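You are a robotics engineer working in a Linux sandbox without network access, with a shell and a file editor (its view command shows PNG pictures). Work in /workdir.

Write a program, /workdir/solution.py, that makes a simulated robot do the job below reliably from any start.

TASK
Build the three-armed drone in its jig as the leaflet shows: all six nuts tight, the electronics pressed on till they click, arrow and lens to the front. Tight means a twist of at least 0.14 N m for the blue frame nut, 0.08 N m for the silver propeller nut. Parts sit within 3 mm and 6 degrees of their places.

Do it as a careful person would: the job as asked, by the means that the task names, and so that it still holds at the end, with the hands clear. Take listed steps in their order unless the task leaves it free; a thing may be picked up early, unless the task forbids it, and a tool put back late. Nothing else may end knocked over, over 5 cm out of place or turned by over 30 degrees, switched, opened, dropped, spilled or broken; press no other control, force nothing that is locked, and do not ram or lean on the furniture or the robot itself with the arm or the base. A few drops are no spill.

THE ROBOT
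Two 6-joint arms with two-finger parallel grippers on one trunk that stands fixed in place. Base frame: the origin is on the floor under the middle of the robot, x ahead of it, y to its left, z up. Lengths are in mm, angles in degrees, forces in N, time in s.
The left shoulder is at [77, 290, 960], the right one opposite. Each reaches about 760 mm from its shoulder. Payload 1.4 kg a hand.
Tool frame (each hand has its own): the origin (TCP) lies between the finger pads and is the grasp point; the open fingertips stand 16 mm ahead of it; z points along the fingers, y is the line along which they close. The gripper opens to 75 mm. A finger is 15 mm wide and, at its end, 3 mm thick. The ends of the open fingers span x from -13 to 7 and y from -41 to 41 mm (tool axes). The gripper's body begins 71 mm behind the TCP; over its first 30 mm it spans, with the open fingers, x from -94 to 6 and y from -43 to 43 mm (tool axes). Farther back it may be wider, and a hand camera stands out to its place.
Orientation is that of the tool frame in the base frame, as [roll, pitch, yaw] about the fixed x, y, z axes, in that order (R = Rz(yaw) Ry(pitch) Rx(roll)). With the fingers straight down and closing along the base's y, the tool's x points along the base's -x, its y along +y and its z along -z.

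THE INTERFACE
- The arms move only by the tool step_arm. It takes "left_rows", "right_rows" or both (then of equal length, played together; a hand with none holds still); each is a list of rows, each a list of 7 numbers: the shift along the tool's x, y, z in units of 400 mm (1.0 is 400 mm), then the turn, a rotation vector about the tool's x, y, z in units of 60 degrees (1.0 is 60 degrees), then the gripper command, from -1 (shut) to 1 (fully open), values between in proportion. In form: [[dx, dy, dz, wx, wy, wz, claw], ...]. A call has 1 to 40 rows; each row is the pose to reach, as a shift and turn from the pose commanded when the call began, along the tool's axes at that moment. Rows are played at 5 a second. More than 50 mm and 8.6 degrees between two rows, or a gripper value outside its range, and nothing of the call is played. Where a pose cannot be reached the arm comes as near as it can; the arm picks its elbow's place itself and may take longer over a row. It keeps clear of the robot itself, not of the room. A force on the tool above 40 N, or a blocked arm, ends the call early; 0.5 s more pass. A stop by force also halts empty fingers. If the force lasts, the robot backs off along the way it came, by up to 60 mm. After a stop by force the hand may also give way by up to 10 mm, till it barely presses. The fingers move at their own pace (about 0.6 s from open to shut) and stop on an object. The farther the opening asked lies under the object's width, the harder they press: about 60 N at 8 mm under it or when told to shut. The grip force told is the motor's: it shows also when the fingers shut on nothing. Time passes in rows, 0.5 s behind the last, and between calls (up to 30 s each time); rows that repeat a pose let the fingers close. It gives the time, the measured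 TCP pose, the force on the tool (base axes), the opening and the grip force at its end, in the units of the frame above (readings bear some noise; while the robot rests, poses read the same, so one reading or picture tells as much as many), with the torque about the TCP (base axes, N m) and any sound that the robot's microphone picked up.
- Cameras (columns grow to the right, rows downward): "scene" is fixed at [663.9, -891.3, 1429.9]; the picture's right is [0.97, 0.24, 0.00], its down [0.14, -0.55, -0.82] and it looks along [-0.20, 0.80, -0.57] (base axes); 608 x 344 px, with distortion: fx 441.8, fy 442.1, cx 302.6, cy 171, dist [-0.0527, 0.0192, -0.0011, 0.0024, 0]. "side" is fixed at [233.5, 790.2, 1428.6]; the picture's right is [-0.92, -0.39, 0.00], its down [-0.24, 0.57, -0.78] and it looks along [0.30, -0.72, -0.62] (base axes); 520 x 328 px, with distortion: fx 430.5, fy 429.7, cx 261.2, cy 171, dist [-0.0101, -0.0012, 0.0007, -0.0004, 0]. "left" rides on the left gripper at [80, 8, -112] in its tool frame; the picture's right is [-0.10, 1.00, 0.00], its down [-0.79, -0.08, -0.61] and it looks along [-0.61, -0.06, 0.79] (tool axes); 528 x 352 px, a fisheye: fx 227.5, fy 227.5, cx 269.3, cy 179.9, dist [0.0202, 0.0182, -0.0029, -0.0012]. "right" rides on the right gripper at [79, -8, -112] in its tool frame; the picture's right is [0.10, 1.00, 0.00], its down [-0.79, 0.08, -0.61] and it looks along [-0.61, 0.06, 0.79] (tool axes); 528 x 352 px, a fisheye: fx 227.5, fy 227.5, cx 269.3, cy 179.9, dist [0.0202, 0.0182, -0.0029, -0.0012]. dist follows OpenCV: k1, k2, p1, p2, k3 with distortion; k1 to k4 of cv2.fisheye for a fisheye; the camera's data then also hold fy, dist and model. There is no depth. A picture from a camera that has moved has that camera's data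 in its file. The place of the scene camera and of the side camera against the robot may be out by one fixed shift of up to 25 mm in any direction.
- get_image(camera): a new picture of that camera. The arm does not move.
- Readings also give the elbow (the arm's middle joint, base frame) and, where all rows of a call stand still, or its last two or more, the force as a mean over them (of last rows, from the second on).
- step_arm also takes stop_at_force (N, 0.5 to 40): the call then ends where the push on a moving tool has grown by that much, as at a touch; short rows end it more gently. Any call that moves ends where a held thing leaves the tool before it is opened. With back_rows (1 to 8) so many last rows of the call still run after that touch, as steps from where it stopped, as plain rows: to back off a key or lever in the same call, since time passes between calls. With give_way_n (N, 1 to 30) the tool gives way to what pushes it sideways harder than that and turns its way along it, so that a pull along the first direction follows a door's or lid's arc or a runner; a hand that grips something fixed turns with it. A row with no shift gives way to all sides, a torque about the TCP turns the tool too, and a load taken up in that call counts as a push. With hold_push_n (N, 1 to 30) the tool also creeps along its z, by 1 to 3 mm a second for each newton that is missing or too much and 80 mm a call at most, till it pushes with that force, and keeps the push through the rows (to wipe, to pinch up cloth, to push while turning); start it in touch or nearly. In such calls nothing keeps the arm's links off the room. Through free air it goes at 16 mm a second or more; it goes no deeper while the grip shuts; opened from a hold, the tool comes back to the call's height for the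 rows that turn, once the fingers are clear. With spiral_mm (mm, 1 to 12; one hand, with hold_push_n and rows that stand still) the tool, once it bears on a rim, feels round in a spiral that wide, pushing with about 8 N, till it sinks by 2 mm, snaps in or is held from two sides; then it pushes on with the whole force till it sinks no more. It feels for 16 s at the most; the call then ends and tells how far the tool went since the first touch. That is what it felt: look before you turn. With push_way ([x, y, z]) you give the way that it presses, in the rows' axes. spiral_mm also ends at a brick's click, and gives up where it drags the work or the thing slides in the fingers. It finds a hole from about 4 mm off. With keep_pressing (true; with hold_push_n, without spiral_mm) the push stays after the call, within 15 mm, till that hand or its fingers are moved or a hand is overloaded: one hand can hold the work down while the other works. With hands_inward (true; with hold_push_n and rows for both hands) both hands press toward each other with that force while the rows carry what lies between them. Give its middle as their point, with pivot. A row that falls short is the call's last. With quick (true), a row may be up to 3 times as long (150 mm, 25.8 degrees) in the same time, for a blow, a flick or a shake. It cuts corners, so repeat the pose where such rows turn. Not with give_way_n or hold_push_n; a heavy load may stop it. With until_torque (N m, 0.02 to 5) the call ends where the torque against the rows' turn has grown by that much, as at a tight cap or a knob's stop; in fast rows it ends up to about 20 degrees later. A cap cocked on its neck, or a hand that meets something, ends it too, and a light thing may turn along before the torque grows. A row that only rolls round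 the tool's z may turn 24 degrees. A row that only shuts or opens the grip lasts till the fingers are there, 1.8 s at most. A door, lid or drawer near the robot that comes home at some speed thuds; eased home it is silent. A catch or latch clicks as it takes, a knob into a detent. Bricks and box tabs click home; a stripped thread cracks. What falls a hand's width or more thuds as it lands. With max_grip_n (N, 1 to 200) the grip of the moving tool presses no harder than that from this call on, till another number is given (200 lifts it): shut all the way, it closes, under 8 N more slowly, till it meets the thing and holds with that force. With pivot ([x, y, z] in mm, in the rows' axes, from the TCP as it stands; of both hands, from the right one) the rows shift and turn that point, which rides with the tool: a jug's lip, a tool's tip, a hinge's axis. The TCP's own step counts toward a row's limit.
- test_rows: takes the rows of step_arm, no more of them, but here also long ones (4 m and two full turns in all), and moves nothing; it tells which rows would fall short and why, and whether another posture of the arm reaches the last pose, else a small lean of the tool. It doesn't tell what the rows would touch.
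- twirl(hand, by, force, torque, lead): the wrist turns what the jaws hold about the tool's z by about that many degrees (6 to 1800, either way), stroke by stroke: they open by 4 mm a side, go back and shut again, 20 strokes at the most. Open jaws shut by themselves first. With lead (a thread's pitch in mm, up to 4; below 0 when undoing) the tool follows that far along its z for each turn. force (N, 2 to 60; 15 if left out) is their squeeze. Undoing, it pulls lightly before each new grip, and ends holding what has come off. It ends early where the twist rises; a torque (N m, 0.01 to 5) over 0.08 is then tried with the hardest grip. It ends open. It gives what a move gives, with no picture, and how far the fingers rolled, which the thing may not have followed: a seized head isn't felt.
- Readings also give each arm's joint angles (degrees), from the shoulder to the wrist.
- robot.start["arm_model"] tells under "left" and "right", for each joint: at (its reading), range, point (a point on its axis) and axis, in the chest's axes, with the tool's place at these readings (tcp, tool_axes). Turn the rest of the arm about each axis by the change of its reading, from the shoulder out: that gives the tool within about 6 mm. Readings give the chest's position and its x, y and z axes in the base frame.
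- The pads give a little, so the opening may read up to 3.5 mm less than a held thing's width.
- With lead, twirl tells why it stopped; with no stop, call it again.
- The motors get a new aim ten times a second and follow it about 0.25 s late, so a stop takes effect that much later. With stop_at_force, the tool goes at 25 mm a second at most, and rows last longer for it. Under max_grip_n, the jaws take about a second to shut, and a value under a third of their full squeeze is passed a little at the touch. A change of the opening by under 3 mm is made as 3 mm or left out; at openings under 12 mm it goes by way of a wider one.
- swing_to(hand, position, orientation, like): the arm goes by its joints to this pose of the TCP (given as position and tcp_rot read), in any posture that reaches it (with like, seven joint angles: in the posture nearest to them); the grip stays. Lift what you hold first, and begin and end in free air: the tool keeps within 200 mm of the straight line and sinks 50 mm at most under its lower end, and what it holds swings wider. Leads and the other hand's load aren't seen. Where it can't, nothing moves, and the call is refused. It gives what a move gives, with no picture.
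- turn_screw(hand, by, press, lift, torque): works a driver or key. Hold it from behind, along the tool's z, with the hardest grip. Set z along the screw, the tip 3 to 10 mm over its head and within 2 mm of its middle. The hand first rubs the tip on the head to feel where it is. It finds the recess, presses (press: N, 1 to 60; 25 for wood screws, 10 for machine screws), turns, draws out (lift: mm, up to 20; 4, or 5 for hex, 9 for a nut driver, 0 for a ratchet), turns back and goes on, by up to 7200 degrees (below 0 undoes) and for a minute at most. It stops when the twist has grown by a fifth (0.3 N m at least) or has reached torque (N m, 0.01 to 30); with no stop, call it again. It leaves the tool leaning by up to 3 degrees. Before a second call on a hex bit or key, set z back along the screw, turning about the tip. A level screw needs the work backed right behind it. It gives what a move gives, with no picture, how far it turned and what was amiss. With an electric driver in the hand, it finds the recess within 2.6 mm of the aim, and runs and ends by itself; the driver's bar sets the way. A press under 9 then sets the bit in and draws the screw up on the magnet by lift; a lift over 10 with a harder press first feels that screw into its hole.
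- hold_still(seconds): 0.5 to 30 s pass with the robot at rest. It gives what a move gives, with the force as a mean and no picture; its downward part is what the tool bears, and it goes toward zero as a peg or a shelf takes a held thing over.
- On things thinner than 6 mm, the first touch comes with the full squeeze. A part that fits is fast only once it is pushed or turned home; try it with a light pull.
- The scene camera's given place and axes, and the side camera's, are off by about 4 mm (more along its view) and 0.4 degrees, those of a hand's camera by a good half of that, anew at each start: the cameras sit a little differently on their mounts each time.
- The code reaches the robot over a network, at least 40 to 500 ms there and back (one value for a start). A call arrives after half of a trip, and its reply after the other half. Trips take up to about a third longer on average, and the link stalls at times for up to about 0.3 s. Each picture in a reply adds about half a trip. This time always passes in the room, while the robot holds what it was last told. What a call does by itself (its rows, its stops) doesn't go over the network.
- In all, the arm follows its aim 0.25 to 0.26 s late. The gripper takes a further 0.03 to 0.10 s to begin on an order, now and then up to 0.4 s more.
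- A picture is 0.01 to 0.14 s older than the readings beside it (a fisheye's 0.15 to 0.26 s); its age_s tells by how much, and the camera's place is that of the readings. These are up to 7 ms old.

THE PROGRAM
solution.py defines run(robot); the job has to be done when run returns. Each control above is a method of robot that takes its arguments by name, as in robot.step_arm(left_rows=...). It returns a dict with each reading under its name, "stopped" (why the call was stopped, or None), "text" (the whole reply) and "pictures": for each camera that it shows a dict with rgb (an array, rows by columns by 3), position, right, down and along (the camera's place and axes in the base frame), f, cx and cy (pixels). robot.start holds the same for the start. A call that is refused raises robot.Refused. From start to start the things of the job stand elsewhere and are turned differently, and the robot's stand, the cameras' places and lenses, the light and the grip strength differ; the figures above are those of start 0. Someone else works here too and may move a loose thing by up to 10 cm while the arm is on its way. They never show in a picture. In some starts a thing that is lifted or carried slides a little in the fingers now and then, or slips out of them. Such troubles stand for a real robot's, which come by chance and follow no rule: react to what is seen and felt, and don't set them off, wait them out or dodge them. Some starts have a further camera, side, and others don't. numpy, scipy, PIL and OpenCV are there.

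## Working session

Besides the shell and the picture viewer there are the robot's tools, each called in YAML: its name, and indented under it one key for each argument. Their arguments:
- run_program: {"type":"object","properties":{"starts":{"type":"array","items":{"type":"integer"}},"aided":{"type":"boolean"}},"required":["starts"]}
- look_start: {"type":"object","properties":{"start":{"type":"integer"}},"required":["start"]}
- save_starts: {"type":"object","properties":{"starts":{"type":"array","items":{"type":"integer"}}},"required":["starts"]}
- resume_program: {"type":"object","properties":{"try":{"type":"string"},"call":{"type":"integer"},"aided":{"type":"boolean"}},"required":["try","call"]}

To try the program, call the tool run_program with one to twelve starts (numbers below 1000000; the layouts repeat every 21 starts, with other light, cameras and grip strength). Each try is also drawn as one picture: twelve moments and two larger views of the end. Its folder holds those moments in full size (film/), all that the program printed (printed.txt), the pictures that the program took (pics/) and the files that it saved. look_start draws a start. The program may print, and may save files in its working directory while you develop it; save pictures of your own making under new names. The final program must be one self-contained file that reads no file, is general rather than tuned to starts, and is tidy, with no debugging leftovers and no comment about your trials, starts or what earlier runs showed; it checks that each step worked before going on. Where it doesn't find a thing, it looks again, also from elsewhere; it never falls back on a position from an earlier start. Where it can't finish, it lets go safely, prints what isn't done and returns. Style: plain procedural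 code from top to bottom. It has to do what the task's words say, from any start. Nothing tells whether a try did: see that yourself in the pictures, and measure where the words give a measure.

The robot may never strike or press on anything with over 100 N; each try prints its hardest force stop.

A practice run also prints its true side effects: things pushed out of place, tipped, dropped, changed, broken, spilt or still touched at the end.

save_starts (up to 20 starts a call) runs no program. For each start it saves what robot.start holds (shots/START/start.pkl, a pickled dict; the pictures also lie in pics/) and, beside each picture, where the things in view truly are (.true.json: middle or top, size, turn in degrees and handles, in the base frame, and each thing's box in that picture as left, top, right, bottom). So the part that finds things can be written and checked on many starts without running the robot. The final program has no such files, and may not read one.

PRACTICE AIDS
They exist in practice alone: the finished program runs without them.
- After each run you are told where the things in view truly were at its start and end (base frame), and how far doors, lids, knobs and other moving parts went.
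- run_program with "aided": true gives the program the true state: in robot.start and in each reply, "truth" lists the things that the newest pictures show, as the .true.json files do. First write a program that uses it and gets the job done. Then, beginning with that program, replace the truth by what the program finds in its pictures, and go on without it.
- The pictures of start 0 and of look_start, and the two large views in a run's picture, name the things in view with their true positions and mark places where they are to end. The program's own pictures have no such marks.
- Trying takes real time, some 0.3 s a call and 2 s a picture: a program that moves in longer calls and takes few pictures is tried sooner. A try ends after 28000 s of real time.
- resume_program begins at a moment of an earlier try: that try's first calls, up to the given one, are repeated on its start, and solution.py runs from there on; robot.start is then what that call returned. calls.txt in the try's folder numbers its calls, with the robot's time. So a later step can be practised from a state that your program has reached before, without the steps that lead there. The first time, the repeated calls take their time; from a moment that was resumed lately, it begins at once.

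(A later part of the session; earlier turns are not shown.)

```bash
cd /workdir && cat src/a_base.py src/b_solids.py src/c_models.py src/d_vision.py
```

```text
import functools
import itertools

import cv2
import numpy as np
from scipy.linalg import block_diag
from scipy.spatial.transform import Rotation

# ---------------------------------------------------------------- poses (4 x 4 matrices; mm and degrees)

UP = np.array([0.0, 0.0, 1.0])


def pose(place=(0, 0, 0), turn=(0, 0, 0)):
    """A pose from a place and a rotation vector."""
    out = np.eye(4)
    out[:3, :3] = cv2.Rodrigues(np.radians(np.array(turn, float)))[0]
    out[:3, 3] = place
    return out


def inverse(a):
    out = np.eye(4)
    out[:3, :3] = a[:3, :3].T
    out[:3, 3] = -a[:3, :3].T @ a[:3, 3]
    return out


def carry(a, points):
    return np.asarray(points, float) @ a[:3, :3].T + a[:3, 3]


def turn_of(a):
    return Rotation.from_matrix(a[:3, :3]).as_rotvec(degrees=True)


def heading(a):
    return np.degrees(np.arctan2(a[1, 0] - a[0, 1], a[0, 0] + a[1, 1]))


def lean(a):
    return np.degrees(np.arccos(np.clip(a[2, 2], -1, 1)))


def about(point, shift=(0, 0, 0), turn=(0, 0, 0)):
    """The motion that turns about a point and then shifts."""
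    return pose(np.add(point, shift), turn) @ pose(-np.asarray(point, float))


def unit(v):
    return v / (np.linalg.norm(v, axis=-1, keepdims=True) + 1e-12)


def wrap(angle, period=360.0):
    return (angle + period / 2) % period - period / 2


# ---------------------------------------------------------------- shapes, made of convex solids

def rect(x0, x1, y0, y1):
    return np.array([[x0, y0], [x1, y0], [x1, y1], [x0, y1]], float)


def disc(radius, x=0.0, y=0.0, corners=16):
    a = np.arange(corners) * 2 * np.pi / corners
    radius *= 2 / (1 + np.cos(np.pi / corners)) if corners > 8 else 1
    return np.c_[x + radius * np.cos(a), y + radius * np.sin(a)]


def solid(outline, z0, z1, colour, top=None, at=None, trust=1.0):
    """A prism or frustum over a convex outline; trust is how much its edges count in a fit."""
    n = len(outline)
    top = outline if top is None else top
    v = np.r_[np.c_[outline, np.full(n, z0)], np.c_[top, np.full(n, z1)]]
    v = v if at is None else carry(at, v)
    i = np.arange(n)
    j = (i + 1) % n
    cap = np.cross(v[1] - v[0], v[2] - v[1])
    normals = unit(np.r_[np.cross(v[j + n] - v[i], v[i + n] - v[j]), [-cap, cap]])
    offsets = np.sum(normals * v[np.r_[i, 0, n]], 1)
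    edges = np.r_[np.c_[i, j, i, np.full(n, n)], np.c_[i + n, j + n, i, np.full(n, n + 1)], np.c_[j, j + n, i, j]]
    middle = (v.min(0) + v.max(0)) / 2
    return dict(v=v, normals=normals, offsets=offsets, edges=edges, colour=np.array(colour, float), trust=trust,
                middle=middle, radius=np.linalg.norm(v - middle, axis=1).max())


def rod(radius, z0, z1, colour, x=0.0, y=0.0, top=None, **more):
    return solid(disc(radius, x, y), z0, z1, colour, None if top is None else disc(top, x, y), **more)


def shape(solids, faint=False):
    """Solids with their edges packed into arrays."""
    return dict(solids=solids, faint=faint,
                a=np.concatenate([s["v"][s["edges"][:, 0]] for s in solids]),
                b=np.concatenate([s["v"][s["edges"][:, 1]] for s in solids]),
                n1=np.concatenate([s["normals"][s["edges"][:, 2]] for s in solids]),
                n2=np.concatenate([s["normals"][s["edges"][:, 3]] for s in solids]),
                owner=np.concatenate([np.full(len(s["edges"]), k) for k, s in enumerate(solids)]),
                middle=np.array([s["middle"] for s in solids]), radius=np.array([s["radius"] for s in solids]),
                colour=np.array([s["colour"] for s in solids]), trust=np.array([s["trust"] for s in solids]))


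def merged(bodies):
    """One shape, in base axes, of (shape, pose) bodies."""
    solids = []
    for form, at in bodies:
        for s in form["solids"]:
            normals = s["normals"] @ at[:3, :3].T
            solids.append(dict(s, v=carry(at, s["v"]), middle=carry(at, s["middle"]), normals=normals,
                               offsets=s["offsets"] + normals @ at[:3, 3]))
    return shape(solids)


def cast(bodies, eye, rays):
    """What each ray meets first among (shape, pose) bodies: distance, body, solid, normal and colour."""
    far = np.full(len(rays), np.inf)
    body, part = np.full(len(rays), -1), np.full(len(rays), -1)
    normal, colour = np.tile(UP, (len(rays), 1)), np.tile(np.array(MAT, float), (len(rays), 1))
    for b, (form, at) in enumerate(bodies):
        o, d = carry(inverse(at), eye), rays @ at[:3, :3]
        to = form["middle"] - o
        square = np.sum(to * to, 1) - form["radius"] ** 2
        near = (to @ d.T > np.sqrt(np.maximum(square, 0))[:, None]) | (square < 0)[:, None]
        for k in np.flatnonzero(near.any(1)):
            s, i = form["solids"][k], np.flatnonzero(near[k])
            slope = d[i] @ s["normals"].T + 1e-12
            t = (s["offsets"] - s["normals"] @ o) / slope
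            entry = np.where(slope < 0, t, -np.inf)
            face, t_in = entry.argmax(1), entry.max(1)
            hit = (t_in < np.where(slope > 0, t, np.inf).min(1)) & (t_in > 0) & (t_in < far[i])
            i = i[hit]
            far[i], body[i], part[i], colour[i] = t_in[hit], b, k, s["colour"]
            normal[i] = s["normals"][face[hit]] @ at[:3, :3].T
    return far, body, part, normal, colour * (0.74 + 0.26 * normal[:, 2:])

# ---------------------------------------------------------------- the kit (drone axes: x to the tail, z up)

MAT, WOOD, CARBON, STEEL, SILVER = (128, 128, 128), (205, 178, 125), (58, 58, 60), (160, 160, 160), (160, 152, 138)
BLUE, NAVY, RED, YELLOW, WHITE = (35, 95, 180), (45, 42, 110), (195, 40, 35), (215, 180, 30), (215, 215, 215)
GREEN, PURPLE, BRASS, BLACK, ORANGE = (35, 125, 60), (120, 70, 180), (160, 110, 35), (25, 25, 27), (230, 105, 35)
MAT_TOP, MAT_MIDDLE, MAT_HALF = 742.0, np.array([21.5, 7]), np.array([197.5, 367])
SYMMETRY = {"frame nut": 24, "battery": 2, "receiver": 2, "antenna": 24, "GPS": 24, "propeller": 2, "propeller nut": 24}
KIT = {"arm": 3, "plate": 1, "propeller": 3, "battery": 1, "controller": 1, "camera": 1, "frame nut": 3, "receiver": 1,
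       "antenna": 1, "GPS": 1, "propeller nut": 3}
STUDS = [(0, 44), (0, -44), (64, 0)]
PINS = [(0, 20), (0, -20), (40, 0)]
POCKETS = {"camera": (-76, 6, 8, 9.5), "battery": (-42, 0, 14, 27), "controller": (2, 0, 17, 17),
           "receiver": (38, 15, 7, 9)}


def chamfered(x0, x1, y, c):
    return np.array([[x0 + c, -y], [x1 - c, -y], [x1, c - y], [x1, y - c], [x1 - c, y], [x0 + c, y], [x0, y - c], [x0, c - y]])


def peg(radius, z0, z1, colour, x=0.0, y=0.0, trust=0.5):
    return [rod(radius, z0, z1 - 2, colour, x, y, trust=trust), rod(radius, z1 - 2, z1, colour, x, y, radius / 2, trust=0)]


def bore(radius, z, x=0.0, y=0.0, trust=1.0):
    return rod(radius, z - 1, z + 0.05, (14, 14, 20), x, y, trust=trust)


def jig_shape():
    solids = [solid(rect(-64.2, 64.2, -36.3, 36.3), -0.5, 5, WOOD), solid(rect(-18.3, 18.3, -135.2, 135.2), -0.5, 5, WOOD),
              solid(rect(60, 155.2, -18.3, 18.3), -0.5, 5, WOOD)]
    solids += [solid(rect(x - 10, x + 10, y - 10, y + 10), 5, 30, WOOD) for x, y in ((0, 118), (0, -118), (138.2, 0))]
    solids += [solid(rect(x - 8.2, x + 8.2, y - 8.2, y + 8.2), 5, 27.5, (135, 135, 130), trust=0.3)
               for x in (-50, 50) for y in (-22, 22)]
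    return shape(solids)


def table_shape():
    """The table top as it shows round the mat."""
    (x0, y0), (x1, y1) = MAT_MIDDLE - MAT_HALF, MAT_MIDDLE + MAT_HALF
    return shape([solid(side, -4, -3, (106, 84, 62), trust=0) for side in (
        rect(x0 - 90, x0, y0, y1), rect(x1, x1 + 90, y0, y1), rect(x0 - 90, x1 + 90, y0 - 90, y0), rect(x0 - 90, x1 + 90, y1, y1 + 90))])


def lower_plate_shape():
    solids = [solid(chamfered(-61.8, 75.6, 29.8, 2.5), 27.5, 30, CARBON), solid(rect(-11.8, 11.8, -55.7, 55.7), 27.5, 30, CARBON)]
    for stud, pin in zip(STUDS, PINS):
        solids += peg(2.5, 30, 55.5, STEEL, *stud) + [rod(2, 30, 38.4, STEEL, *pin, trust=0.4)]
    return shape(solids)


def plate_shape():
    solids = [solid(rect(-89.9, 75.9, -29.9, 29.9), 0, 2.5, CARBON), solid(rect(-11.9, 11.9, -55.9, 55.9), 0, 2.5, CARBON),
              *peg(2, 2.5, 36, BLACK, 38, -19, 1), rod(4.2, 2.5, 6, BRASS, -78, -21), rod(2.5, 6, 14.5, BRASS, -78, -21)]
    solids += [bore(2.5, 2.5, x, y, 0.3) for x, y in STUDS]
    for x, y, a, b in POCKETS.values():
        a, b = a + 0.5, b + 0.5
        solids += [solid(side, 2.5, 7, (84, 84, 88), trust=0.3) for side in (
            rect(x - a - 1.8, x - a, y - b - 1.8, y + b + 1.8), rect(x + a, x + a + 1.8, y - b - 1.8, y + b + 1.8),
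            rect(x - a, x + a, y - b - 1.8, y - b), rect(x - a, x + a, y + b, y + b + 1.8))]
    return shape(solids)


def propeller_shape():
    half = np.array([[5, 4.7], [15, 7.3], [27, 7.6], [40, 6.1], [47, 4.1], [50.5, 1]])
    blade = np.r_[half * [1, -1], half[::-1]]
    return shape([rod(7, 0, 8, ORANGE), bore(2, 8)] + [
        solid(blade, -0.4, 0.4, ORANGE, at=pose(turn=[0, 0, a]) @ pose([0, 0, 3.5], [17, 0, 0])) for a in (0, 180)])


SHAPES = {
    "jig": jig_shape(), "table": table_shape(), "lower plate": lower_plate_shape(), "plate": plate_shape(), "propeller": propeller_shape(),
    "arm": shape([solid(rect(-32, 74, -7, 7), 0, 8.8, NAVY), rod(13.3, 0, 8.8, NAVY, 82), rod(10.5, 8.8, 21.5, BLACK, 82, trust=0.3),
                  rod(11.6, 21.5, 24.4, RED, 82), *peg(2.6, 24.4, 43.5, STEEL, 82), solid(rect(29.8, 54, -5.9, 5.9), 8.8, 12.8, RED),
                  solid(rect(40.3, 44.1, -7.1, 7.1), 0, 13.4, YELLOW), bore(2.1, 8.8), bore(2.1, 8.8, -24)]),
    "frame nut": shape([rod(8.6, 0.7, 11.8, BLUE), rod(7, 0, 0.7, BLUE, trust=0), bore(2.3, 11.8)]),
    "propeller nut": shape([rod(8.1, 0, 11, (132, 127, 116)), rod(8.1, 11, 16, SILVER, top=5.5),
                            rod(5.5, 16, 19, SILVER, top=1.5)], faint=True),
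    "controller": shape([solid(chamfered(-17, 17, 17, 1.5), 0, 14, WHITE), solid(rect(-0.5, 11.3, -3.6, 3.6), 13, 14.1, RED),
                         solid(np.array([[-12.7, 0], [-0.5, -10.4], [-0.5, 10.4]]), 13, 14.1, RED)]),
    "battery": shape([solid(chamfered(-13.8, 13.8, 26.6, 1), 0, 17.5, YELLOW)]),
    "camera": shape([solid(rect(-8, 8, -9.3, 9.3), 0, 20.8, RED), rod(5.5, 8, 17.3, (35, 35, 35), at=pose([0, 0, 13.8], [0, -90, 0]))]),
    "receiver": shape([solid(rect(-6.8, 6.8, -8.8, 8.8), 0, 14, GREEN)]),
    "antenna": shape([rod(5.7, 0, 8, BRASS), rod(1.8, 8, 36.5, BLACK), rod(7.3, 36.5, 48, PURPLE), rod(7.3, 48, 51, PURPLE, top=4, trust=0.3)]),
    "GPS": shape([rod(5.3, 0, 10, BLACK), rod(12.7, 10, 16, (35, 35, 35)), rod(12.7, 16, 19.5, (40, 40, 40), top=9.7)]),
}


def finger_shape(opening):
    """The two fingers as the cameras show them, and the gripper's body, in the tool's axes."""
    solids = [solid(rect(-94, 14, -62, 62), -130, -62, (62, 62, 62), trust=0)]
    for side in (1, -1):
        tip, waist, root = (rect(x, 6.8, *sorted((side * (opening / 2 + a), side * (opening / 2 + b))))
                            for x, a, b in ((-4.3, 0, 2.1), (-25.3, 0, 6.9), (-66, 3.1, 29)))
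        solids += [solid(waist, -12.8, 13.9, (62, 62, 62), tip), solid(root, -62, -12.8, (62, 62, 62), waist, trust=0.3)]
    return shape(solids)

# ---------------------------------------------------------------- pictures, and fitting shapes to them

TINTS = np.array([[1 / 3, 1 / 3, 1 / 3], [0.9, -0.9, 0.0], [0.45, 0.45, -0.9]])


def tints_of(rgb, faint=False):
    """Brightness and two tints. Bare metal shows best by its faint warmth, so for it that is drawn out."""
    tints = np.float32(rgb) @ np.float32(TINTS.T)
    if faint:
        level = tints[..., 0]
        return np.stack([0.4 * level + 60, 0.4 * tints[..., 1], 500 * np.clip(tints[..., 2] / (level + 20), -0.1, 0.17)], -1)
    return tints


def tint_image(view, faint):
    if faint not in view["tints"]:
        view["tints"][faint] = cv2.GaussianBlur(tints_of(view["rgb"], faint), (0, 0), 0.9 if faint else 0.5)
    return view["tints"][faint]


def make_view(picture):
    """A picture with its camera's pose and lens."""
    at = np.eye(4)
    at[:3, :3] = Rotation.from_matrix(np.c_[picture["right"], picture["down"], picture["along"]]).as_matrix()
    at[:3, 3] = picture["position"]
    return dict(at=at, f=np.array([picture["f"], picture.get("fy", picture["f"])]), c=np.array([picture["cx"], picture["cy"]]),
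                k=np.array(picture.get("dist", np.zeros(5)), float), fisheye=picture.get("model") == "fisheye",
                raw=picture["rgb"], hand=None, near=[])


def pixel_grid(view, stride):
    high, wide = view["raw"].shape[:2]
    return np.moveaxis(np.mgrid[0:high:stride, 0:wide:stride][::-1], 0, -1)


def on_level(view, pixels, height):
    """Where the rays through pixels meet a level plane; far off for those that point up."""
    eye, rays = view["at"][:3, 3], unproject(view, pixels)
    return eye + rays * ((height - eye[2]) / np.minimum(rays[:, 2], -0.01))[:, None]


def balance(view, jig=None, known=()):
    """Scales a view's colours so that the mat is mid grey."""
    pixels = pixel_grid(view, 7).reshape(-1, 2)
    colours, places = view["raw"][pixels[:, 1], pixels[:, 0]].astype(float), on_level(view, pixels, MAT_TOP)
    level = colours.mean(1)
    pale = (level > 60) & (level < 240) & (np.ptp(colours, axis=1) < 0.28 * level)
    pale &= cast([*view["near"], *known], view["at"][:3, 3], unproject(view, pixels))[1] < 0
    choices = [np.linalg.norm(places[:, :2] - [450, 0], axis=1) < reach for reach in (280, 600, 1e6)]
    if jig is not None:
        choices.insert(0, (np.abs(carry(inverse(jig), places)[:, :2] - MAT_MIDDLE) < MAT_HALF - 12).all(1))
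    grey = next((np.median(colours[pale & c], 0) for c in choices if (pale & c).sum() > 25), np.array(MAT))
    view.update(rgb=view["raw"] * np.float32(MAT / grey), tints={})
    return view


def project(view, points):
    p, k = carry(inverse(view["at"]), points), view["k"]
    if view["fisheye"]:
        r = np.hypot(p[..., 0], p[..., 1]) + 1e-9
        a = np.minimum(np.arctan2(r, p[..., 2]), 1.5)
        xy = p[..., :2] * (a * np.polyval(np.r_[k[3::-1], 1], a * a) / r)[..., None]
    else:
        x, y = np.moveaxis(np.clip(p[..., :2] / np.maximum(p[..., 2:], 1), -1.2, 1.2), -1, 0)
        r = x * x + y * y
        g = 1 + r * (k[0] + r * (k[1] + r * k[4]))
        xy = np.stack([x * g + 2 * k[2] * x * y + k[3] * (r + 2 * x * x),
                       y * g + 2 * k[3] * x * y + k[2] * (r + 2 * y * y)], -1)
    return xy * view["f"] + view["c"]


def unproject(view, pixels):
    xy, k = (np.reshape(pixels, (-1, 2)) - view["c"]) / view["f"], view["k"]
    if view["fisheye"]:
        r, a = np.linalg.norm(xy, axis=1) + 1e-9, np.linspace(0, 1.5, 600)
        a = np.interp(r, a * np.polyval(np.r_[k[3::-1], 1], a * a), a)
        rays = np.c_[xy * (np.sin(a) / r)[:, None], np.cos(a)]
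    else:
        rays = unit(np.c_[cv2.undistortPoints(xy[:, None], np.eye(3), k)[:, 0], np.ones(len(xy))])
    return rays @ view["at"][:3, :3].T


def in_picture(view, pixels, margin=4):
    high, wide = view["raw"].shape[:2]
    inside = (pixels > margin).all(-1) & (pixels[..., 0] < wide - 1 - margin) & (pixels[..., 1] < high - 1 - margin)
    return inside & (np.linalg.norm(pixels - [wide / 2, high / 2], axis=-1) < (wide / 2 - 12 if view["fisheye"] else wide))


def sample(image, pixels):
    grid = np.float32(pixels).reshape(len(pixels), -1, 2)
    return cv2.remap(image, grid, None, cv2.INTER_LINEAR, borderMode=cv2.BORDER_REPLICATE).reshape(
        pixels.shape[:-1] + image.shape[2:])


def outline(view, form, at, others=(), spacing=2.0, most=900):
    """Points on the edges of a shape that the view should show, with the step in colour to expect across each."""
    eye = view["at"][:3, 3]
    to = carry(inverse(at), eye) - form["a"]
    f1, f2 = np.sum(form["n1"] * to, 1) > 0, np.sum(form["n2"] * to, 1) > 0
    crease = f1 & f2 & (np.sum(form["n1"] * form["n2"], 1) < 0.6)
    e = np.flatnonzero(((f1 != f2) | crease) & (form["trust"][form["owner"]] > 0))
    length = np.linalg.norm(form["b"][e] - form["a"][e], axis=1) / np.linalg.norm(to[e], axis=1) * view["f"][0]
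    ends = np.cumsum(length)
    marks = np.arange(0.3, ends[-1], max(spacing, ends[-1] / most))
    k = np.searchsorted(ends, marks)
    e, share = e[k], 1 - (ends[k] - marks) / length[k]
    local = form["a"][e] + share[:, None] * (form["b"][e] - form["a"][e])
    points, along = carry(at, local), unit(form["b"][e] - form["a"][e]) @ at[:3, :3].T
    pixels, far = project(view, points), np.linalg.norm(points - eye, axis=1)
    across = unit(np.cross(points - eye, along)) * (0.7 * far / view["f"][0])[:, None]
    tangent = unit(project(view, points + 0.1 * along) - pixels)
    normal = np.c_[-tangent[:, 1], tangent[:, 0]]
    normal *= np.sign(np.sum(normal * (project(view, points + across) - pixels), 1))[:, None]
    met = cast([(form, at), *view["near"], *others], eye, unit(np.r_[points - across, points + across] - eye))
    depth, body, part, facing, colour = [m.reshape((2, len(e)) + m.shape[1:]) for m in met]
    own = (body == 0) & (part == form["owner"][e])
    hidden = ~own & (depth < far - 2.5)
    plain = (np.abs(colour[0] - colour[1]).max(1) < 5) & (np.sum(facing[0] * facing[1], 1) > 0.8) & (body >= 0).all(0)
    plain |= form["faint"] & (body == 0).all(0)
    keep = own.any(0) & ~hidden.any(0) & ~plain & in_picture(view, pixels)
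    found = dict(edge=e, local=local, pixels=pixels, normal=normal, trust=form["trust"][form["owner"][e]],
                 step=tints_of(colour[1], form["faint"]) - tints_of(colour[0], form["faint"]))
    return {name: values[keep] for name, values in found.items()}


def edge_strength(step, level, edges):
    """How well steps in colour (points x ... x 3) answer the expected ones."""
    form = (len(step),) + (1,) * (step.ndim - 2)
    want = edges["step"].reshape(form + (3,))
    sure = np.clip((np.linalg.norm(want, axis=-1) - 15) / 35, 0, 0.9)
    agree = np.maximum(np.sum(step * unit(want), -1), 0)
    return (sure * agree + 0.7 * (1 - sure) * np.linalg.norm(step, axis=-1)) * 150 / (level + 50)


def find_edges(image, edges, reach):
    """For each outline point, how far along its normal the picture shows the edge, and how clearly."""
    t = np.arange(-reach - 1, reach + 1.01, 0.5)
    line = sample(image, edges["pixels"][:, None] + t[:, None] * edges["normal"][:, None])
    strength = edge_strength(line[:, 2:] - line[:, :-2], line[:, 1:-1, 0], edges)
    left, mid, right, t = strength[:, :-2], strength[:, 1:-1], strength[:, 2:], t[2:-2]
    peaks = np.where((mid >= left) & (mid > right), np.sqrt(mid) * np.exp(-0.5 * (t / (0.7 * reach)) ** 2), 0)
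    i, k = np.arange(len(peaks)), peaks.argmax(1)
    left, mid, right = left[i, k], mid[i, k], right[i, k]
    fine = np.clip(0.25 * (right - left) / (2 * mid - left - right + 1e-6), -0.3, 0.3)
    return t[k] + fine, np.where(peaks[i, k] > 0, np.clip((mid - 2.5) / 9, 0, 1), 0)


def edge_rates(view, points, normal):
    """How far edge points move along their normals in the picture for each mm of shift."""
    base = project(view, points)
    return np.stack([np.sum((project(view, points + 0.05 * d) - base) * normal, 1) / 0.05 for d in np.eye(3)], 1)


def freedom(pivot, slack, axes=np.eye(3), usual=np.zeros(6)):
    """A way in which things may move together: by about slack (three mm, three degrees, along axes) from a usual motion."""
    frame = np.kron(np.eye(2), axes)
    return dict(pivot=pivot, x=np.zeros(6), usual=usual, stiff=frame @ np.diag(np.maximum(slack, 1e-3) ** -2.0) @ frame.T)


def motion(chain):
    return functools.reduce(np.matmul, [about(way["pivot"], way["x"][:3], way["x"][3:]) for way in chain], np.eye(4))


def adjust(views, things, others, reaches, worth=1.0):
    """Sets the freedoms of views (view, chain) and things (shape, pose, chain) so that the edges lie on the pictures.

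    Gives for each view and thing the share of edges that do, and their number.
    """
    ways = list({id(way): way for entry in (*things, *views) for way in entry[-1]}.values())
    stiff, usual = block_diag(*[way["stiff"] for way in ways]), np.concatenate([way["usual"] for way in ways])
    shares, counts, normal_matrix = np.zeros(len(views) * len(things)), np.zeros(len(views) * len(things)), stiff
    for reach in reaches:
        placed, found = [(form, motion(chain) @ at) for form, at, chain in things], []
        for v, (view, own) in enumerate(views):
            view = dict(view, at=motion(own) @ view["at"], near=[(form, motion(own) @ at) for form, at in view["near"]])
            for k, (form, at) in enumerate(placed):
                edges = outline(view, form, at, placed[:k] + placed[k + 1:] + list(others))
                if len(edges["edge"]) > 3:
                    points = carry(at, edges["local"])
                    rate = edge_rates(view, points, edges["normal"])
                    rates = [np.c_[rate, np.radians(np.cross(points - way["pivot"] - way["x"][:3], rate))]
                             * (any(way is w for w in things[k][2]) - any(way is w for w in own)) for way in ways]
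                    found.append((np.hstack(rates), *find_edges(tint_image(view, form["faint"]), edges, reach), edges["trust"],
                                  np.full(len(rate), v * len(things) + k), np.full(len(rate), 0.9 + 0.4 * form["faint"])))
        if found:
            rates, gaps, clear, trust, owner, near = map(np.concatenate, zip(*found))
            x, step = np.concatenate([way["x"] for way in ways]), np.zeros(len(usual))
            for scale in np.geomspace(0.6 * reach, max(0.15 * reach, 0.35), 6):
                weight = worth * clear * trust / (1 + ((gaps - rates @ step) / scale) ** 2) ** 2 / max(0.5, scale) ** 2
                normal_matrix = (rates.T * weight) @ rates + stiff
                step = np.linalg.solve(normal_matrix, (rates.T * weight) @ gaps - stiff @ (x - usual))
            for way, value in zip(ways, (x + step).reshape(-1, 6)):
                way["x"] = value
            counts = np.bincount(owner, trust, len(counts))
            good = trust * np.minimum(2 * clear, 1) * (np.abs(gaps - rates @ step) < near)
            shares = np.bincount(owner, good, len(counts)) / (counts + 1e-9)
    cov = np.linalg.inv(normal_matrix)
    for k, way in enumerate(ways):
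        way["cov"] = cov[6 * k:6 * k + 6, 6 * k:6 * k + 6]
    return shares.reshape(len(views), -1), counts.reshape(len(views), -1)


def fit(views, form, at, slack, others=(), reaches=(4, 2.5, 1.5), pivot=None, prior=None, axes=np.eye(3)):
    """The pose near a prior one at which a shape's edges lie on the views, and the share that do."""
    prior = at if prior is None else prior
    way, moved = freedom(prior[:3, 3] if pivot is None else pivot, slack, axes), at @ inverse(prior)
    way["x"] = np.r_[carry(moved, way["pivot"]) - way["pivot"], turn_of(moved)]
    shares, counts = adjust([(view, []) for view in views], [(form, prior, [way])], others, reaches)
    return motion([way]) @ prior, np.sum(shares * counts) / (counts.sum() + 1e-9)


def slide(view, form, at, span, others=(), rolls=(0,)):
    """The shape's pose after the turn about the camera that best lays its outline on the picture."""
    eye, best = view["at"][:3, 3], (-1, at)
    edges = outline(view, form, at, others, most=450)
    if len(edges["edge"]) < 8:
        return at
    stride = 1.0 if span < 12 else 2.0
    soft = cv2.GaussianBlur(tint_image(view, form["faint"]), (0, 0), 0.6 * stride)
    points = carry(at, edges["local"])
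    centre = points.mean(0)
    sight = unit(centre - eye)
    side = unit(np.cross(sight, view["at"][:3, 1]))
    basis = np.array([side, np.cross(sight, side)]) * np.degrees(1 / view["f"][0])
    flow = np.stack([project(view, carry(about(eye, turn=b), points)) - edges["pixels"] for b in basis], 1)
    line = np.arange(-span, span + 0.1, stride)
    grid = np.stack(np.meshgrid(line, line), -1).reshape(-1, 2)
    for roll in rolls:
        rolled = about(eye, turn=sight * roll)
        spots = project(view, carry(rolled, points))[:, None] + grid @ flow
        a, b = (sample(soft, spots + s * stride * edges["normal"][:, None]) for s in (-0.8, 0.8))
        score = edges["trust"] @ np.tanh(edge_strength(b - a, (a[..., 0] + b[..., 0]) / 2, edges) / 30)
        score *= 1 - 0.12 * np.sum(grid ** 2, 1) / span ** 2
        if score.max() > best[0]:
            best = (score.max(), about(eye, turn=grid[score.argmax()] @ basis) @ rolled @ at)
    return best[1]
```

```bash
cd /workdir && cat src/e_kinematics.py src/f_motion.py src/g_finding.py
```

```text
# ---------------------------------------------------------------- the arms' geometry

HANDS = ("left", "right")
SHOULDER = {"left": np.array([60.0, 300, 960]), "right": np.array([60.0, -300, 960])}
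UPPER, FORE, BEND, WRIST, HAND, STEP = 264.0, 252.24, 13.76, 74.0, 166.6, 44.0


def tool_at(place, yaw=0.0, pitch=0.0):
    """The tool pose with level closing line whose fingers point down, and by pitch toward the heading yaw."""
    return pose(place, [0, 0, yaw]) @ pose(turn=[0, 180 - pitch, 0])


def joints_for(hand, at):
    """Joint angles for tool poses (... x 4 x 4), and how many mm of stretch the arm has left."""
    x, z = at[..., :3, 0], at[..., :3, 2]
    w = at[..., :3, 3] - STEP * x - HAND * z - SHOULDER[hand]
    swing = np.arctan2(w[..., 1], w[..., 0])
    out = np.stack([np.cos(swing), np.sin(swing), 0 * swing], -1)
    across = np.cross(UP, out)
    dip = np.arctan2(np.sum(z * out, -1), z[..., 2]) % (2 * np.pi)
    r, h = np.hypot(w[..., 0], w[..., 1]) - 20 - WRIST * np.sin(dip), w[..., 2] - WRIST * np.cos(dip)
    elbow = np.arccos(np.clip((r * r + h * h - UPPER ** 2 - FORE ** 2) / (2 * UPPER * FORE), -1, 1))
    lift = np.arctan2(r, h) - np.arctan2(FORE * np.sin(elbow), UPPER + FORE * np.cos(elbow))
    x0 = np.cos(dip)[..., None] * out - np.sin(dip)[..., None] * UP
    roll = np.arctan2(np.sum(x * np.cross(z, x0), -1), np.sum(x * x0, -1))
    q = np.stack([swing, lift, elbow, dip - lift - elbow, np.arcsin(np.clip(np.sum(z * across, -1), -1, 1)), roll], -1)
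    return np.degrees(q) + [0, 0, BEND, -BEND, 90, 0], UPPER + FORE - np.hypot(r, h)


def tool_for(hand, q):
    swing, lift, elbow, wrist, sway, roll = np.radians(q)
    out, across = np.array([np.cos(swing), np.sin(swing), 0]), np.array([-np.sin(swing), np.cos(swing), 0])
    upper, fore, last = (np.sin(a) * out + np.cos(a) * UP for a in (lift, lift + elbow - np.radians(BEND), lift + elbow + wrist))
    z, x0 = np.sin(sway) * last - np.cos(sway) * across, np.cross(across, last)
    x = np.cos(roll) * x0 + np.sin(roll) * np.cross(z, x0)
    at = np.eye(4)
    at[:3, :3] = np.c_[x, np.cross(z, x), z]
    at[:3, 3] = SHOULDER[hand] + 20 * out + UPPER * upper + FORE * fore + WRIST * last + HAND * z + STEP * x
    return at


def ease(hand, at):
    """How much room (about mm or degrees) tool poses leave to the arm's limits; below 0 they are out of reach."""
    q, stretch = joints_for(hand, at)
    return np.min([stretch, 88 - abs(q[..., 3]), 85 - abs(q[..., 4] - 90), 118 - abs(q[..., 5]), 165 - q[..., 2],
                   100 - abs(q[..., 0]), q[..., 1] + 40], 0)

# ---------------------------------------------------------------- moving and looking with a hand
# The readings differ from the true pose by six joint offsets, sag at three joints and a shift of the whole arm.
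# One Kalman filter learns these for both arms, and the jig's x, y and heading, from pictures of the jig.

ERRORS = np.array([0, -0.35, 0.5, 0, 0, 0, 0.5, -0.4, 0.9, 0, 0, 1.5])
ERRORS_SPREAD = np.array([0.7, 0.5, 0.5, 2.2, 1.8, 2, 0.2, 0.2, 0.25, 15, 8, 4])
ERRORS_DRIFT = np.array([0.04, 0.04, 0.04, 0.08, 0.08, 0.08, 0.02, 0.02, 0.02, 0.15, 0.15, 0.15])
OWN = {"left": slice(3, 15), "right": slice(15, 27)}
PLAY = np.array([0.15, 0.12, 0.15, 0.25, 0.25, 0.3])
STIFFNESS = np.array([1400, 1400, 1400, 175, 175, 175])  # N mm per degree


class Setback(Exception):
    """A step did not work; the text tells why."""


def gap(a, b):
    """Shift and turn from pose b to pose a."""
    return np.r_[a[:3, 3] - b[:3, 3], turn_of(a @ inverse(b))]


def raised(at, height):
    return pose([0, 0, height]) @ at


def take_readings(job, reply):
    job["clicked"] |= "snap" in reply["text"] or "click" in reply["text"]
    for hand in HANDS:
        if hand + "_position" in reply:
            read = pose(reply[hand + "_position"])
            read[:3, :3] = Rotation.from_euler("xyz", reply[hand + "_tcp_rot"], degrees=True).as_matrix()
            job[hand].update(read=read, width=reply[hand + "_gripper_width"], force=np.array(reply[hand + "_ft_force"]),
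                             torque=np.array(reply[hand + "_wrist_torque"]))


def joint_errors(q, errors):
    wrist = 0.5 * np.sin(np.radians(q[1] + q[2] + q[3]))
    elbow = 0.63 * np.sin(np.radians(q[1] + q[2] - BEND)) + wrist
    return errors[:6] + np.r_[0, errors[6:9] * [0.66 * np.sin(np.radians(q[1])) + elbow, elbow, 2 * wrist], 0, 0]


def true_pose(job, hand, read=None, model=None):
    read, errors = job[hand]["read"] if read is None else read, (job["model"] if model is None else model)[OWN[hand]]
    q = joints_for(hand, read)[0]
    return pose(errors[9:]) @ tool_for(hand, q + joint_errors(q, errors)) @ inverse(tool_for(hand, q)) @ read


def wish(job, hand):
    """The true pose that the present command stands for."""
    return true_pose(job, hand, job[hand]["aim"])


def command_for(job, hand, at):
    errors = job["model"][OWN[hand]]
    q = read = joints_for(hand, pose(-errors[9:]) @ at)[0]
    for _ in range(2):
        read = q - joint_errors(read, errors)
    return tool_for(hand, read)


def line(a, b, step=40.0, turn=7.0):
    """Poses in a straight line from a (left out) to b."""
    way = gap(b, a)
    n = int(max(np.linalg.norm(way[:3]) / step, np.linalg.norm(way[3:]) / turn)) + 1
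    return [about(a[:3, 3], way[:3] * k / n, way[3:] * k / n) @ a for k in range(1, n + 1)]


def move(job, hand, way, **options):
    """Plays a way of true tool poses as rows; a number in it sets the opening. Tells whether all rows were played."""
    arm = job[hand]
    aims, longest = [(arm["aim"], arm["opening"])], 3 if options.get("quick") else 1
    for step in way:
        aim, opening = aims[-1]
        aims += [(at, opening) for at in line(aim, command_for(job, hand, step), 48 * longest, 8.3 * longest)
                 ] if np.ndim(step) else [(aim, step)]
    for first in range(1, len(aims), 40):
        steps = [(inverse(arm["aim"]) @ aim, opening) for aim, opening in aims[first:first + 40]]
        rows = [np.r_[at[:3, 3] / 400, turn_of(at) / 60, np.clip(opening / 37.5 - 1, -1, 1)].tolist() for at, opening in steps]
        reply = job["robot"].step_arm(**{hand + "_rows": rows}, **options)
        take_readings(job, reply)
        arm["aim"], arm["opening"] = aims[first + len(steps) - 1]
        short = bool(reply["stopped"]) or any("out of reach" in name for name in reply)
        if short:
            stay(job, hand, reply[hand + "_joint angles"])
        if arm["held"] and arm["opening"] == 0 and ("left the tool" in reply["text"] or arm["width"] < 0.5 * arm["held"]["width"] - 1):
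            part, arm["held"] = arm["held"], None
            forget(job, part, true_pose(job, hand)[:3, 3])
            raise Setback(f"the {part['kind']} slipped out of the fingers")
        if short:
            return False
    return True


def stay(job, hand, joints):
    """Makes a hand's present pose the commanded one, which is not known after a stop."""
    at = job[hand]["aim"] = job[hand]["read"]
    try:
        take_readings(job, job["robot"].swing_to(hand=hand, position=at[:3, 3].tolist(), like=list(joints),
                                                 orientation=Rotation.from_matrix(at[:3, :3]).as_euler("xyz", degrees=True).tolist()))
    except job["robot"].Refused:
        pass


def forget(job, part, place):
    """Strikes a part from the list of known ones, and notes where to look for it first."""
    job["parts"] = [p for p in job["parts"] if p is not part]
    job["lost"].append(place)


def pushed(hand, at, point, force):
    """The pose to wish for so that a hand that is stopped at a pose pushes with a force (a vector) at a point."""
    q, tip = joints_for(hand, at)[0], pose(carry(inverse(at), point))
    return tool_for(hand, q + force @ np.degrees(rates_of(lambda q: tool_for(hand, q) @ tip, q)[:3]) / STIFFNESS)


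def slide_to(job, hand, at, step=40.0, rest=0, **options):
    return move(job, hand, line(wish(job, hand), at, step) + [at] * rest, **options)


def find_mount(job, hand, picture):
    """The camera's pose on its hand, corrected by where the picture shows the fingers."""
    view, fingers = balance(make_view(picture)), finger_shape(job[hand]["width"])
    view["at"] = inverse(job[hand]["read"]) @ view["at"]
    at, share = fit([view], fingers, slide(view, fingers, np.eye(4), 8), [2, 2, 3, 0.25, 0.25, 0.25], reaches=(4, 3, 2, 1.5),
                       pivot=view["at"][:3, 3], prior=np.eye(4), axes=view["at"][:3, :3])
    return inverse(at) @ view["at"] if share > 0.4 else view["at"]


def place_view(job, view, tool):
    arm = job[view["hand"]]
    view.update(tool=tool, at=tool @ arm["mount"], near=[(finger_shape(view["width"]), tool)])


def snap(job, hand, picture=None):
    """A picture of a hand's camera, placed by the readings."""
    view = make_view(picture or job["robot"].get_image(camera=hand)["pictures"][hand])
    view.update(hand=hand, read=job[hand]["read"], width=job[hand]["width"], seen=None)
    place_view(job, view, true_pose(job, hand))
    return balance(view, job["jig"], bodies(job, near=view["tool"][:3, 3]) + carried(job, view))


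def bodies(job, *left_out, near=None, radius=260):
    """Shapes and poses of the jig and of the parts that stand somewhere."""
    out = [(SHAPES[p["kind"]], p["at"]) for p in job["parts"] if p["state"] != "held"
           and not any(p is q for q in left_out) and (near is None or np.linalg.norm(p["at"][:3, 3] - near) < radius)]
    return out if job["jig"] is None else [(SHAPES["jig"], job["jig"])] + out


def carried(job, view):
    part = job[view["hand"]]["held"]
    return [(SHAPES[part["kind"]], view["tool"] @ part["grip"])] if part else []


def rates_of(function, x):
    base = function(x)
    return np.array([gap(function(x + 0.01 * d), base) / 0.01 for d in np.eye(len(x))]).T


def learn(job, mismatch, cov):
    """Updates the model so that a pair of poses that depend on it agrees, unless they are far too far apart."""
    rates = rates_of(lambda model: mismatch(model)[0], job["model"]) - rates_of(lambda model: mismatch(model)[1], job["model"])
    error, weight = gap(*mismatch(job["model"])), np.linalg.inv(rates @ job["doubt"] @ rates.T + cov)
    if error @ weight @ error < 60:
        gain = job["doubt"] @ rates.T @ weight
        job.update(model=job["model"] - gain @ error, doubt=job["doubt"] - gain @ rates @ job["doubt"])
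    else: say("OUTLIER", error)  #DBG


def jig_pose(model):
    return pose([model[0], model[1], MAT_TOP + 1], [0, 0, model[2]])


def goal_of(seat):
    return seat["base"]["at"] @ pose(seat["place"], [0, 0, seat["yaw"]])


def offset(kind, at, goal):
    """Shift and turn from a part's pose to a goal; round parts may have any heading."""
    miss = gap(goal, at)
    if SYMMETRY.get(kind, 1) > 2:
        miss[3:] = np.degrees(np.cross(at[:3, 2], goal[:3, 2]))
    return miss


def play_of(job, part):
    """The freedom of a part of the drone: its play on its seat, and not far from where it was seen last."""
    pivot, axes = part["at"][:3, 3], job["jig"][:3, :3]
    way, stay = freedom(pivot, part["play"], axes), freedom(pivot, [0.7, 0.7, 1, 1.5, 1.5, 1], axes)
    pull = way["stiff"] @ offset(part["kind"], part["at"], goal_of(part["seat"]))
    return dict(way, stiff=way["stiff"] + stay["stiff"], usual=np.linalg.solve(way["stiff"] + stay["stiff"], pull))


def sight(job, views, wide=False):
    """Fits views and the drone's parts to the jig and to each other, and learns the arms' errors from that.

    Gives the share of the jig's and the drone's edges that the first view shows where they should be.
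    """
    drone, chains = [p for p in job["parts"] if p["state"] == "fitted"], {}
    for part in sorted(drone, key=lambda p: p["at"][2, 3]):
        chains[id(part)] = chains.get(id(part["seat"]["base"]), []) + [play_of(job, part)]
    things = [(SHAPES["jig"], job["jig"], [])] + [(SHAPES[p["kind"]], p["at"], chains[id(p)]) for p in drone]
    whole = merged([thing[:2] for thing in things])
    hidden = [(SHAPES[p["kind"]], p["at"]) for p in job["parts"] if p["state"] == "loose"] + carried(job, views[0])
    hidden, ways = hidden + views[0]["near"] * (len(views) > 1), []
    for view in views:
        way = freedom(view["tool"][:3, 3], [12, 12, 12, 5, 5, 5] if wide else [1.5, 1.5, 1.5, 0.7, 0.7, 0.7])
        turn = inverse(slide(view, whole, np.eye(4), *((36, hidden, (-5, -2.5, 0, 2.5, 5)) if wide else (8, hidden))))
        ways.append(dict(way, x=np.r_[carry(turn, way["pivot"]) - way["pivot"], turn_of(turn)]))
    shares, counts = adjust([(view, [way]) for view, way in zip(views, ways)], things, hidden,
                            (8, 6, 4, 3, 2, 1.5) if wide else (5, 3, 2, 1.5), 0.2)
    share = np.sum(shares * counts, 1) / np.maximum(counts.sum(1), 100)
    say("    sight", share, counts.sum(1).round(), *[w["x"] for w in ways])  #DBG
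    if share[0] > 0.45:
        for part in drone:
            part["at"] = motion(chains[id(part)]) @ part["at"]
        for view, way, good in zip(views, ways, share > 0.45):
            if good:
                place_view(job, view, motion([way]) @ view["tool"])
                anchor(job, view, way["cov"])
    return share[0]


def anchor(job, view, cov):
    """Learns from the pose that a view was found to have against the jig."""
    hand, seen = view["hand"], inverse(job["jig"]) @ view["tool"]
    play = rates_of(lambda q: tool_for(hand, q), joints_for(hand, view["read"])[0]) * PLAY
    job["doubt"][OWN[hand], OWN[hand]] += np.diag(ERRORS_DRIFT ** 2)
    learn(job, lambda model: (jig_pose(model) @ seen, true_pose(job, hand, view["read"], model)),
          cov + play @ play.T + np.diag([0.2, 0.2, 0.2, 0.02, 0.02, 0.02]))
    view["seen"] = seen


def observe(job, hand):
    view = snap(job, hand)
    sight(job, [view])
    return view

# ---------------------------------------------------------------- finding things by their colours

# Ranges of hue, saturation and value.
COLOURS = {"wood": (32, 47, 0.17, 0.5, 115, 999), "blue": (208, 229, 0.38, 1, 75, 999), "navy": (231, 255, 0.3, 1, 35, 999),
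           "purple": (256, 290, 0.3, 1, 60, 999), "red": (-12, 12, 0.42, 1, 60, 999), "orange": (13, 29, 0.6, 1, 130, 999),
           "yellow": (43, 58, 0.52, 1, 85, 999), "green": (100, 165, 0.3, 1, 40, 999), "white": (-20, 340, 0, 0.15, 178, 999),
           "dark": (-20, 340, 0, 0.4, 0, 90), "metal": (-20, 340, 0, 0.27, 75, 205)}
CELL = 2.0


def has_colour(rgb, name):
    hue, saturation, value = np.moveaxis(cv2.cvtColor(np.float32(rgb), cv2.COLOR_RGB2HSV), -1, 0)
    a, b, c, d, e, f = COLOURS[name]
    return ((hue - a) % 360 <= b - a) & (c <= saturation) & (saturation <= d) & (e <= value) & (value <= f)


def colour_mask(view, name):
    """The pixels of a colour; metal is told from the mat by being a little warmer than its surroundings."""
    if name not in view:
        rgb = cv2.GaussianBlur(view["rgb"], (0, 0), 1.0 if name == "metal" else 0.6)
        view[name] = has_colour(rgb, name)
        if name == "metal":
            warmth = tint_image(view, True)[..., 2]
            view[name] &= warmth > np.clip(cv2.medianBlur(np.uint8(warmth + 50), 45), 35, 60) - 34.0
            view[name] &= cv2.dilate(warmth, np.ones((3, 3))) < 75
    return np.float32(view[name])


def level_grid(half):
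    return np.pad(np.moveaxis(np.mgrid[-half[0]:half[0] + 0.1:CELL, -half[1]:half[1] + 0.1:CELL], 0, -1), ((0, 0), (0, 0), (0, 1)))


def top_view(form, rest):
    """A resting shape as seen from above: for its main colours their name, height and cells, and all of its cells."""
    floor = level_grid([CELL * (np.linalg.norm(carry(rest, form["a"])[:, :2], axis=1).max() // CELL + 5)] * 2)
    far, body, part = (m.reshape(floor.shape[:2]) for m in cast([(form, rest)], 1e5 * UP, unit(floor.reshape(-1, 3) - 1e5 * UP))[:3])
    layers = [(name, has_colour(form["colour"][part], name) & (body >= 0)) for name in COLOURS]
    layers = [(name, own) for name, own in layers if own.sum() > (0.9 if name == "metal" else 0.1) * (body >= 0).sum()]
    return [(name, np.median(1e5 - far[own]), np.float32(own)) for name, own in layers], np.float32(body >= 0)


def colour_map(views, name, area, half):
    """How much the views show a colour at each cell of a level area around a pose."""
    cells, total, weights = carry(area, level_grid(half)), 0, 1e-4
    for view in views:
        to = view["at"][:3, 3] - cells[::3, ::3]
        sharp = (to[..., 2] / np.linalg.norm(to, axis=-1) ** 3 * view["f"][0] ** 2) ** 1.5
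        both = cv2.warpAffine(np.float32(np.dstack([project(view, cells[::3, ::3]), sharp])), 3 * np.eye(2, 3), cells.shape[1::-1],
                              borderMode=cv2.BORDER_REPLICATE)
        weight = both[..., 2] * cv2.remap(view["free"], both[..., :2], None, cv2.INTER_LINEAR)
        total, weights = total + weight * sample(colour_mask(view, name), both[..., :2]), weights + weight
    return np.float32(total / weights)


def mask_out(view, known):
    """Takes the pixels that known things cover out of the view's free ones."""
    if "free" not in view:
        pixels = pixel_grid(view, 2)
        view.update(rays=unproject(view, pixels), free=np.float32(in_picture(view, pixel_grid(view, 1), 1)))
    high, wide = view["free"].shape
    clear = np.float32(cast(known, view["at"][:3, 3], view["rays"])[1] < 0).reshape((high + 1) // 2, -1)
    view["free"] *= cv2.resize(cv2.erode(clear, np.ones((3, 3))), (wide, high), interpolation=cv2.INTER_NEAREST)


def search(views, form, rest, area, half, yaws, count):
    """The poses in an area at which a shape's colours match the views best, with their scores."""
    layers, whole = top_view(form, rest)
    maps = [colour_map(views, name, raised(area, height), half) for name, height, own in layers]
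    ring = cv2.dilate(whole, np.ones((9, 9))) - cv2.dilate(whole, np.ones((3, 3)))
    best = turn = -np.ones_like(maps[0])
    for yaw in yaws:
        spin = cv2.getRotationMatrix2D((len(whole) // 2,) * 2, float(yaw), 1)
        patterns = [cv2.warpAffine(own / own.sum() - 0.8 * ring / ring.sum() - 0.3 * (whole - own) / whole.sum(), spin, own.shape)
                    for name, height, own in layers]
        scores = [cv2.filter2D(seen, -1, pattern, borderType=cv2.BORDER_CONSTANT) for seen, pattern in zip(maps, patterns)]
        score = (np.mean(scores, 0) + np.min(scores, 0)) / 2
        best, turn = np.maximum(score, best), np.where(score > best, yaw, turn)
    peaks = np.argwhere((best == cv2.dilate(best, np.ones((9, 9)))) & (best > 0.1))
    peaks = sorted(map(tuple, peaks), key=lambda cell: -best[cell])[:count]
    return [(best[cell], area @ pose([*(np.array(cell) * CELL - half), 0], [0, 0, turn[cell]]) @ rest) for cell in peaks]


def refit(job, part, views, slack, span=0):
    """Corrects a standing part's pose from views. Tells what share of its edges is where it should be."""
    form = SHAPES[part["kind"]]
    others = bodies(job, part, near=part["at"][:3, 3]) + carried(job, views[-1]) + [(SHAPES["table"], job["jig"])]
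    start = slide(views[-1], form, part["at"], span, others) if span else part["at"]
    at, share = fit(views, form, start, slack, others, (5, 3, 2, 1.5) if span else (3, 2, 1.5),
                       carry(part["at"], form["middle"].mean(0)), part["at"])
    if share > 0.3:
        part["at"] = at
    return share


def best_views(views, form, at):
    """The three views that show a shape best, the best one last."""
    points = carry(at, form["middle"])

    def worth(view):
        to = view["at"][:3, 3] - points
        return np.mean(sample(view["free"], project(view, points)) * to[:, 2] / np.linalg.norm(to, axis=1) ** 3)
    ranked = sorted(views, key=worth)[-3:]
    return [view for view in ranked if worth(view) >= 0.3 * worth(ranked[-1])]


def missing(job, kind):
    return KIT[kind] - sum(part["kind"] == kind for part in job["parts"])


def confirm(job, kind, at, views):
    """The part near a pose, or turned on the spot, that fits the best views best, and the share of its edges found."""
    form, best = SHAPES[kind], (0, None)
    views, middle = best_views(views, form, at), carry(at, (form["a"].min(0) + form["a"].max(0)) / 2)
    slack = [4, 4, 6, 4, 4, 8] if kind == "plate" else [4, 4, 0.7, 1, 1, 8]
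    for yaw in {"plate": (0, 180), "camera": (0, 90, 180, 270), "controller": (0, 90, 180, 270), "receiver": (0, 90)}.get(kind, (0,)):
        for height in (0, 6) if kind == "plate" else (0,):
            trials = [dict(kind=kind, state="loose", at=about(middle, height * UP, yaw * UP) @ at) for view in views]
            share = np.mean([refit(job, part, [view], slack, 5) for part, view in zip(trials, views)])
            best = (share, trials[-1]) if share > best[0] else best
    return best


def find_parts(job, views, area, half):
    """Looks in the views for the parts whose place is not known."""
    for view in views:
        view.pop("free", None)
        mask_out(view, view["near"] + bodies(job) + carried(job, view))
    for kind in KIT:
        if missing(job, kind):
            form, yaws = SHAPES[kind], range(0, 360 // SYMMETRY.get(kind, 1), 8 if kind in ("arm", "plate", "propeller") else 15)
            found = search(views, form, np.eye(4), area, half, yaws, missing(job, kind) + (7 if kind == "propeller nut" else 2))
            found = [(score, *confirm(job, kind, at, views)) for score, at in found if score > 0.4 * found[0][0]]
            for score, share, part in sorted(found, key=lambda entry: -entry[0] - 2 * entry[1]):
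                apart = share > 0.3 and all(np.linalg.norm(p["at"][:3, 3] - part["at"][:3, 3]) > 14 for p in job["parts"] if p["kind"] == kind)
                take = missing(job, kind) and apart and score + 2 * share > 1.45 + 0.35 * form["faint"]
                if part: say("  found" if take else "     no", kind, score, share, part["at"][:3, 3], heading(part["at"]), lean(part["at"]))  #DBG
                if take:
                    job["parts"].append(part)
                    for view in views:
                        mask_out(view, [(form, part["at"])])
```

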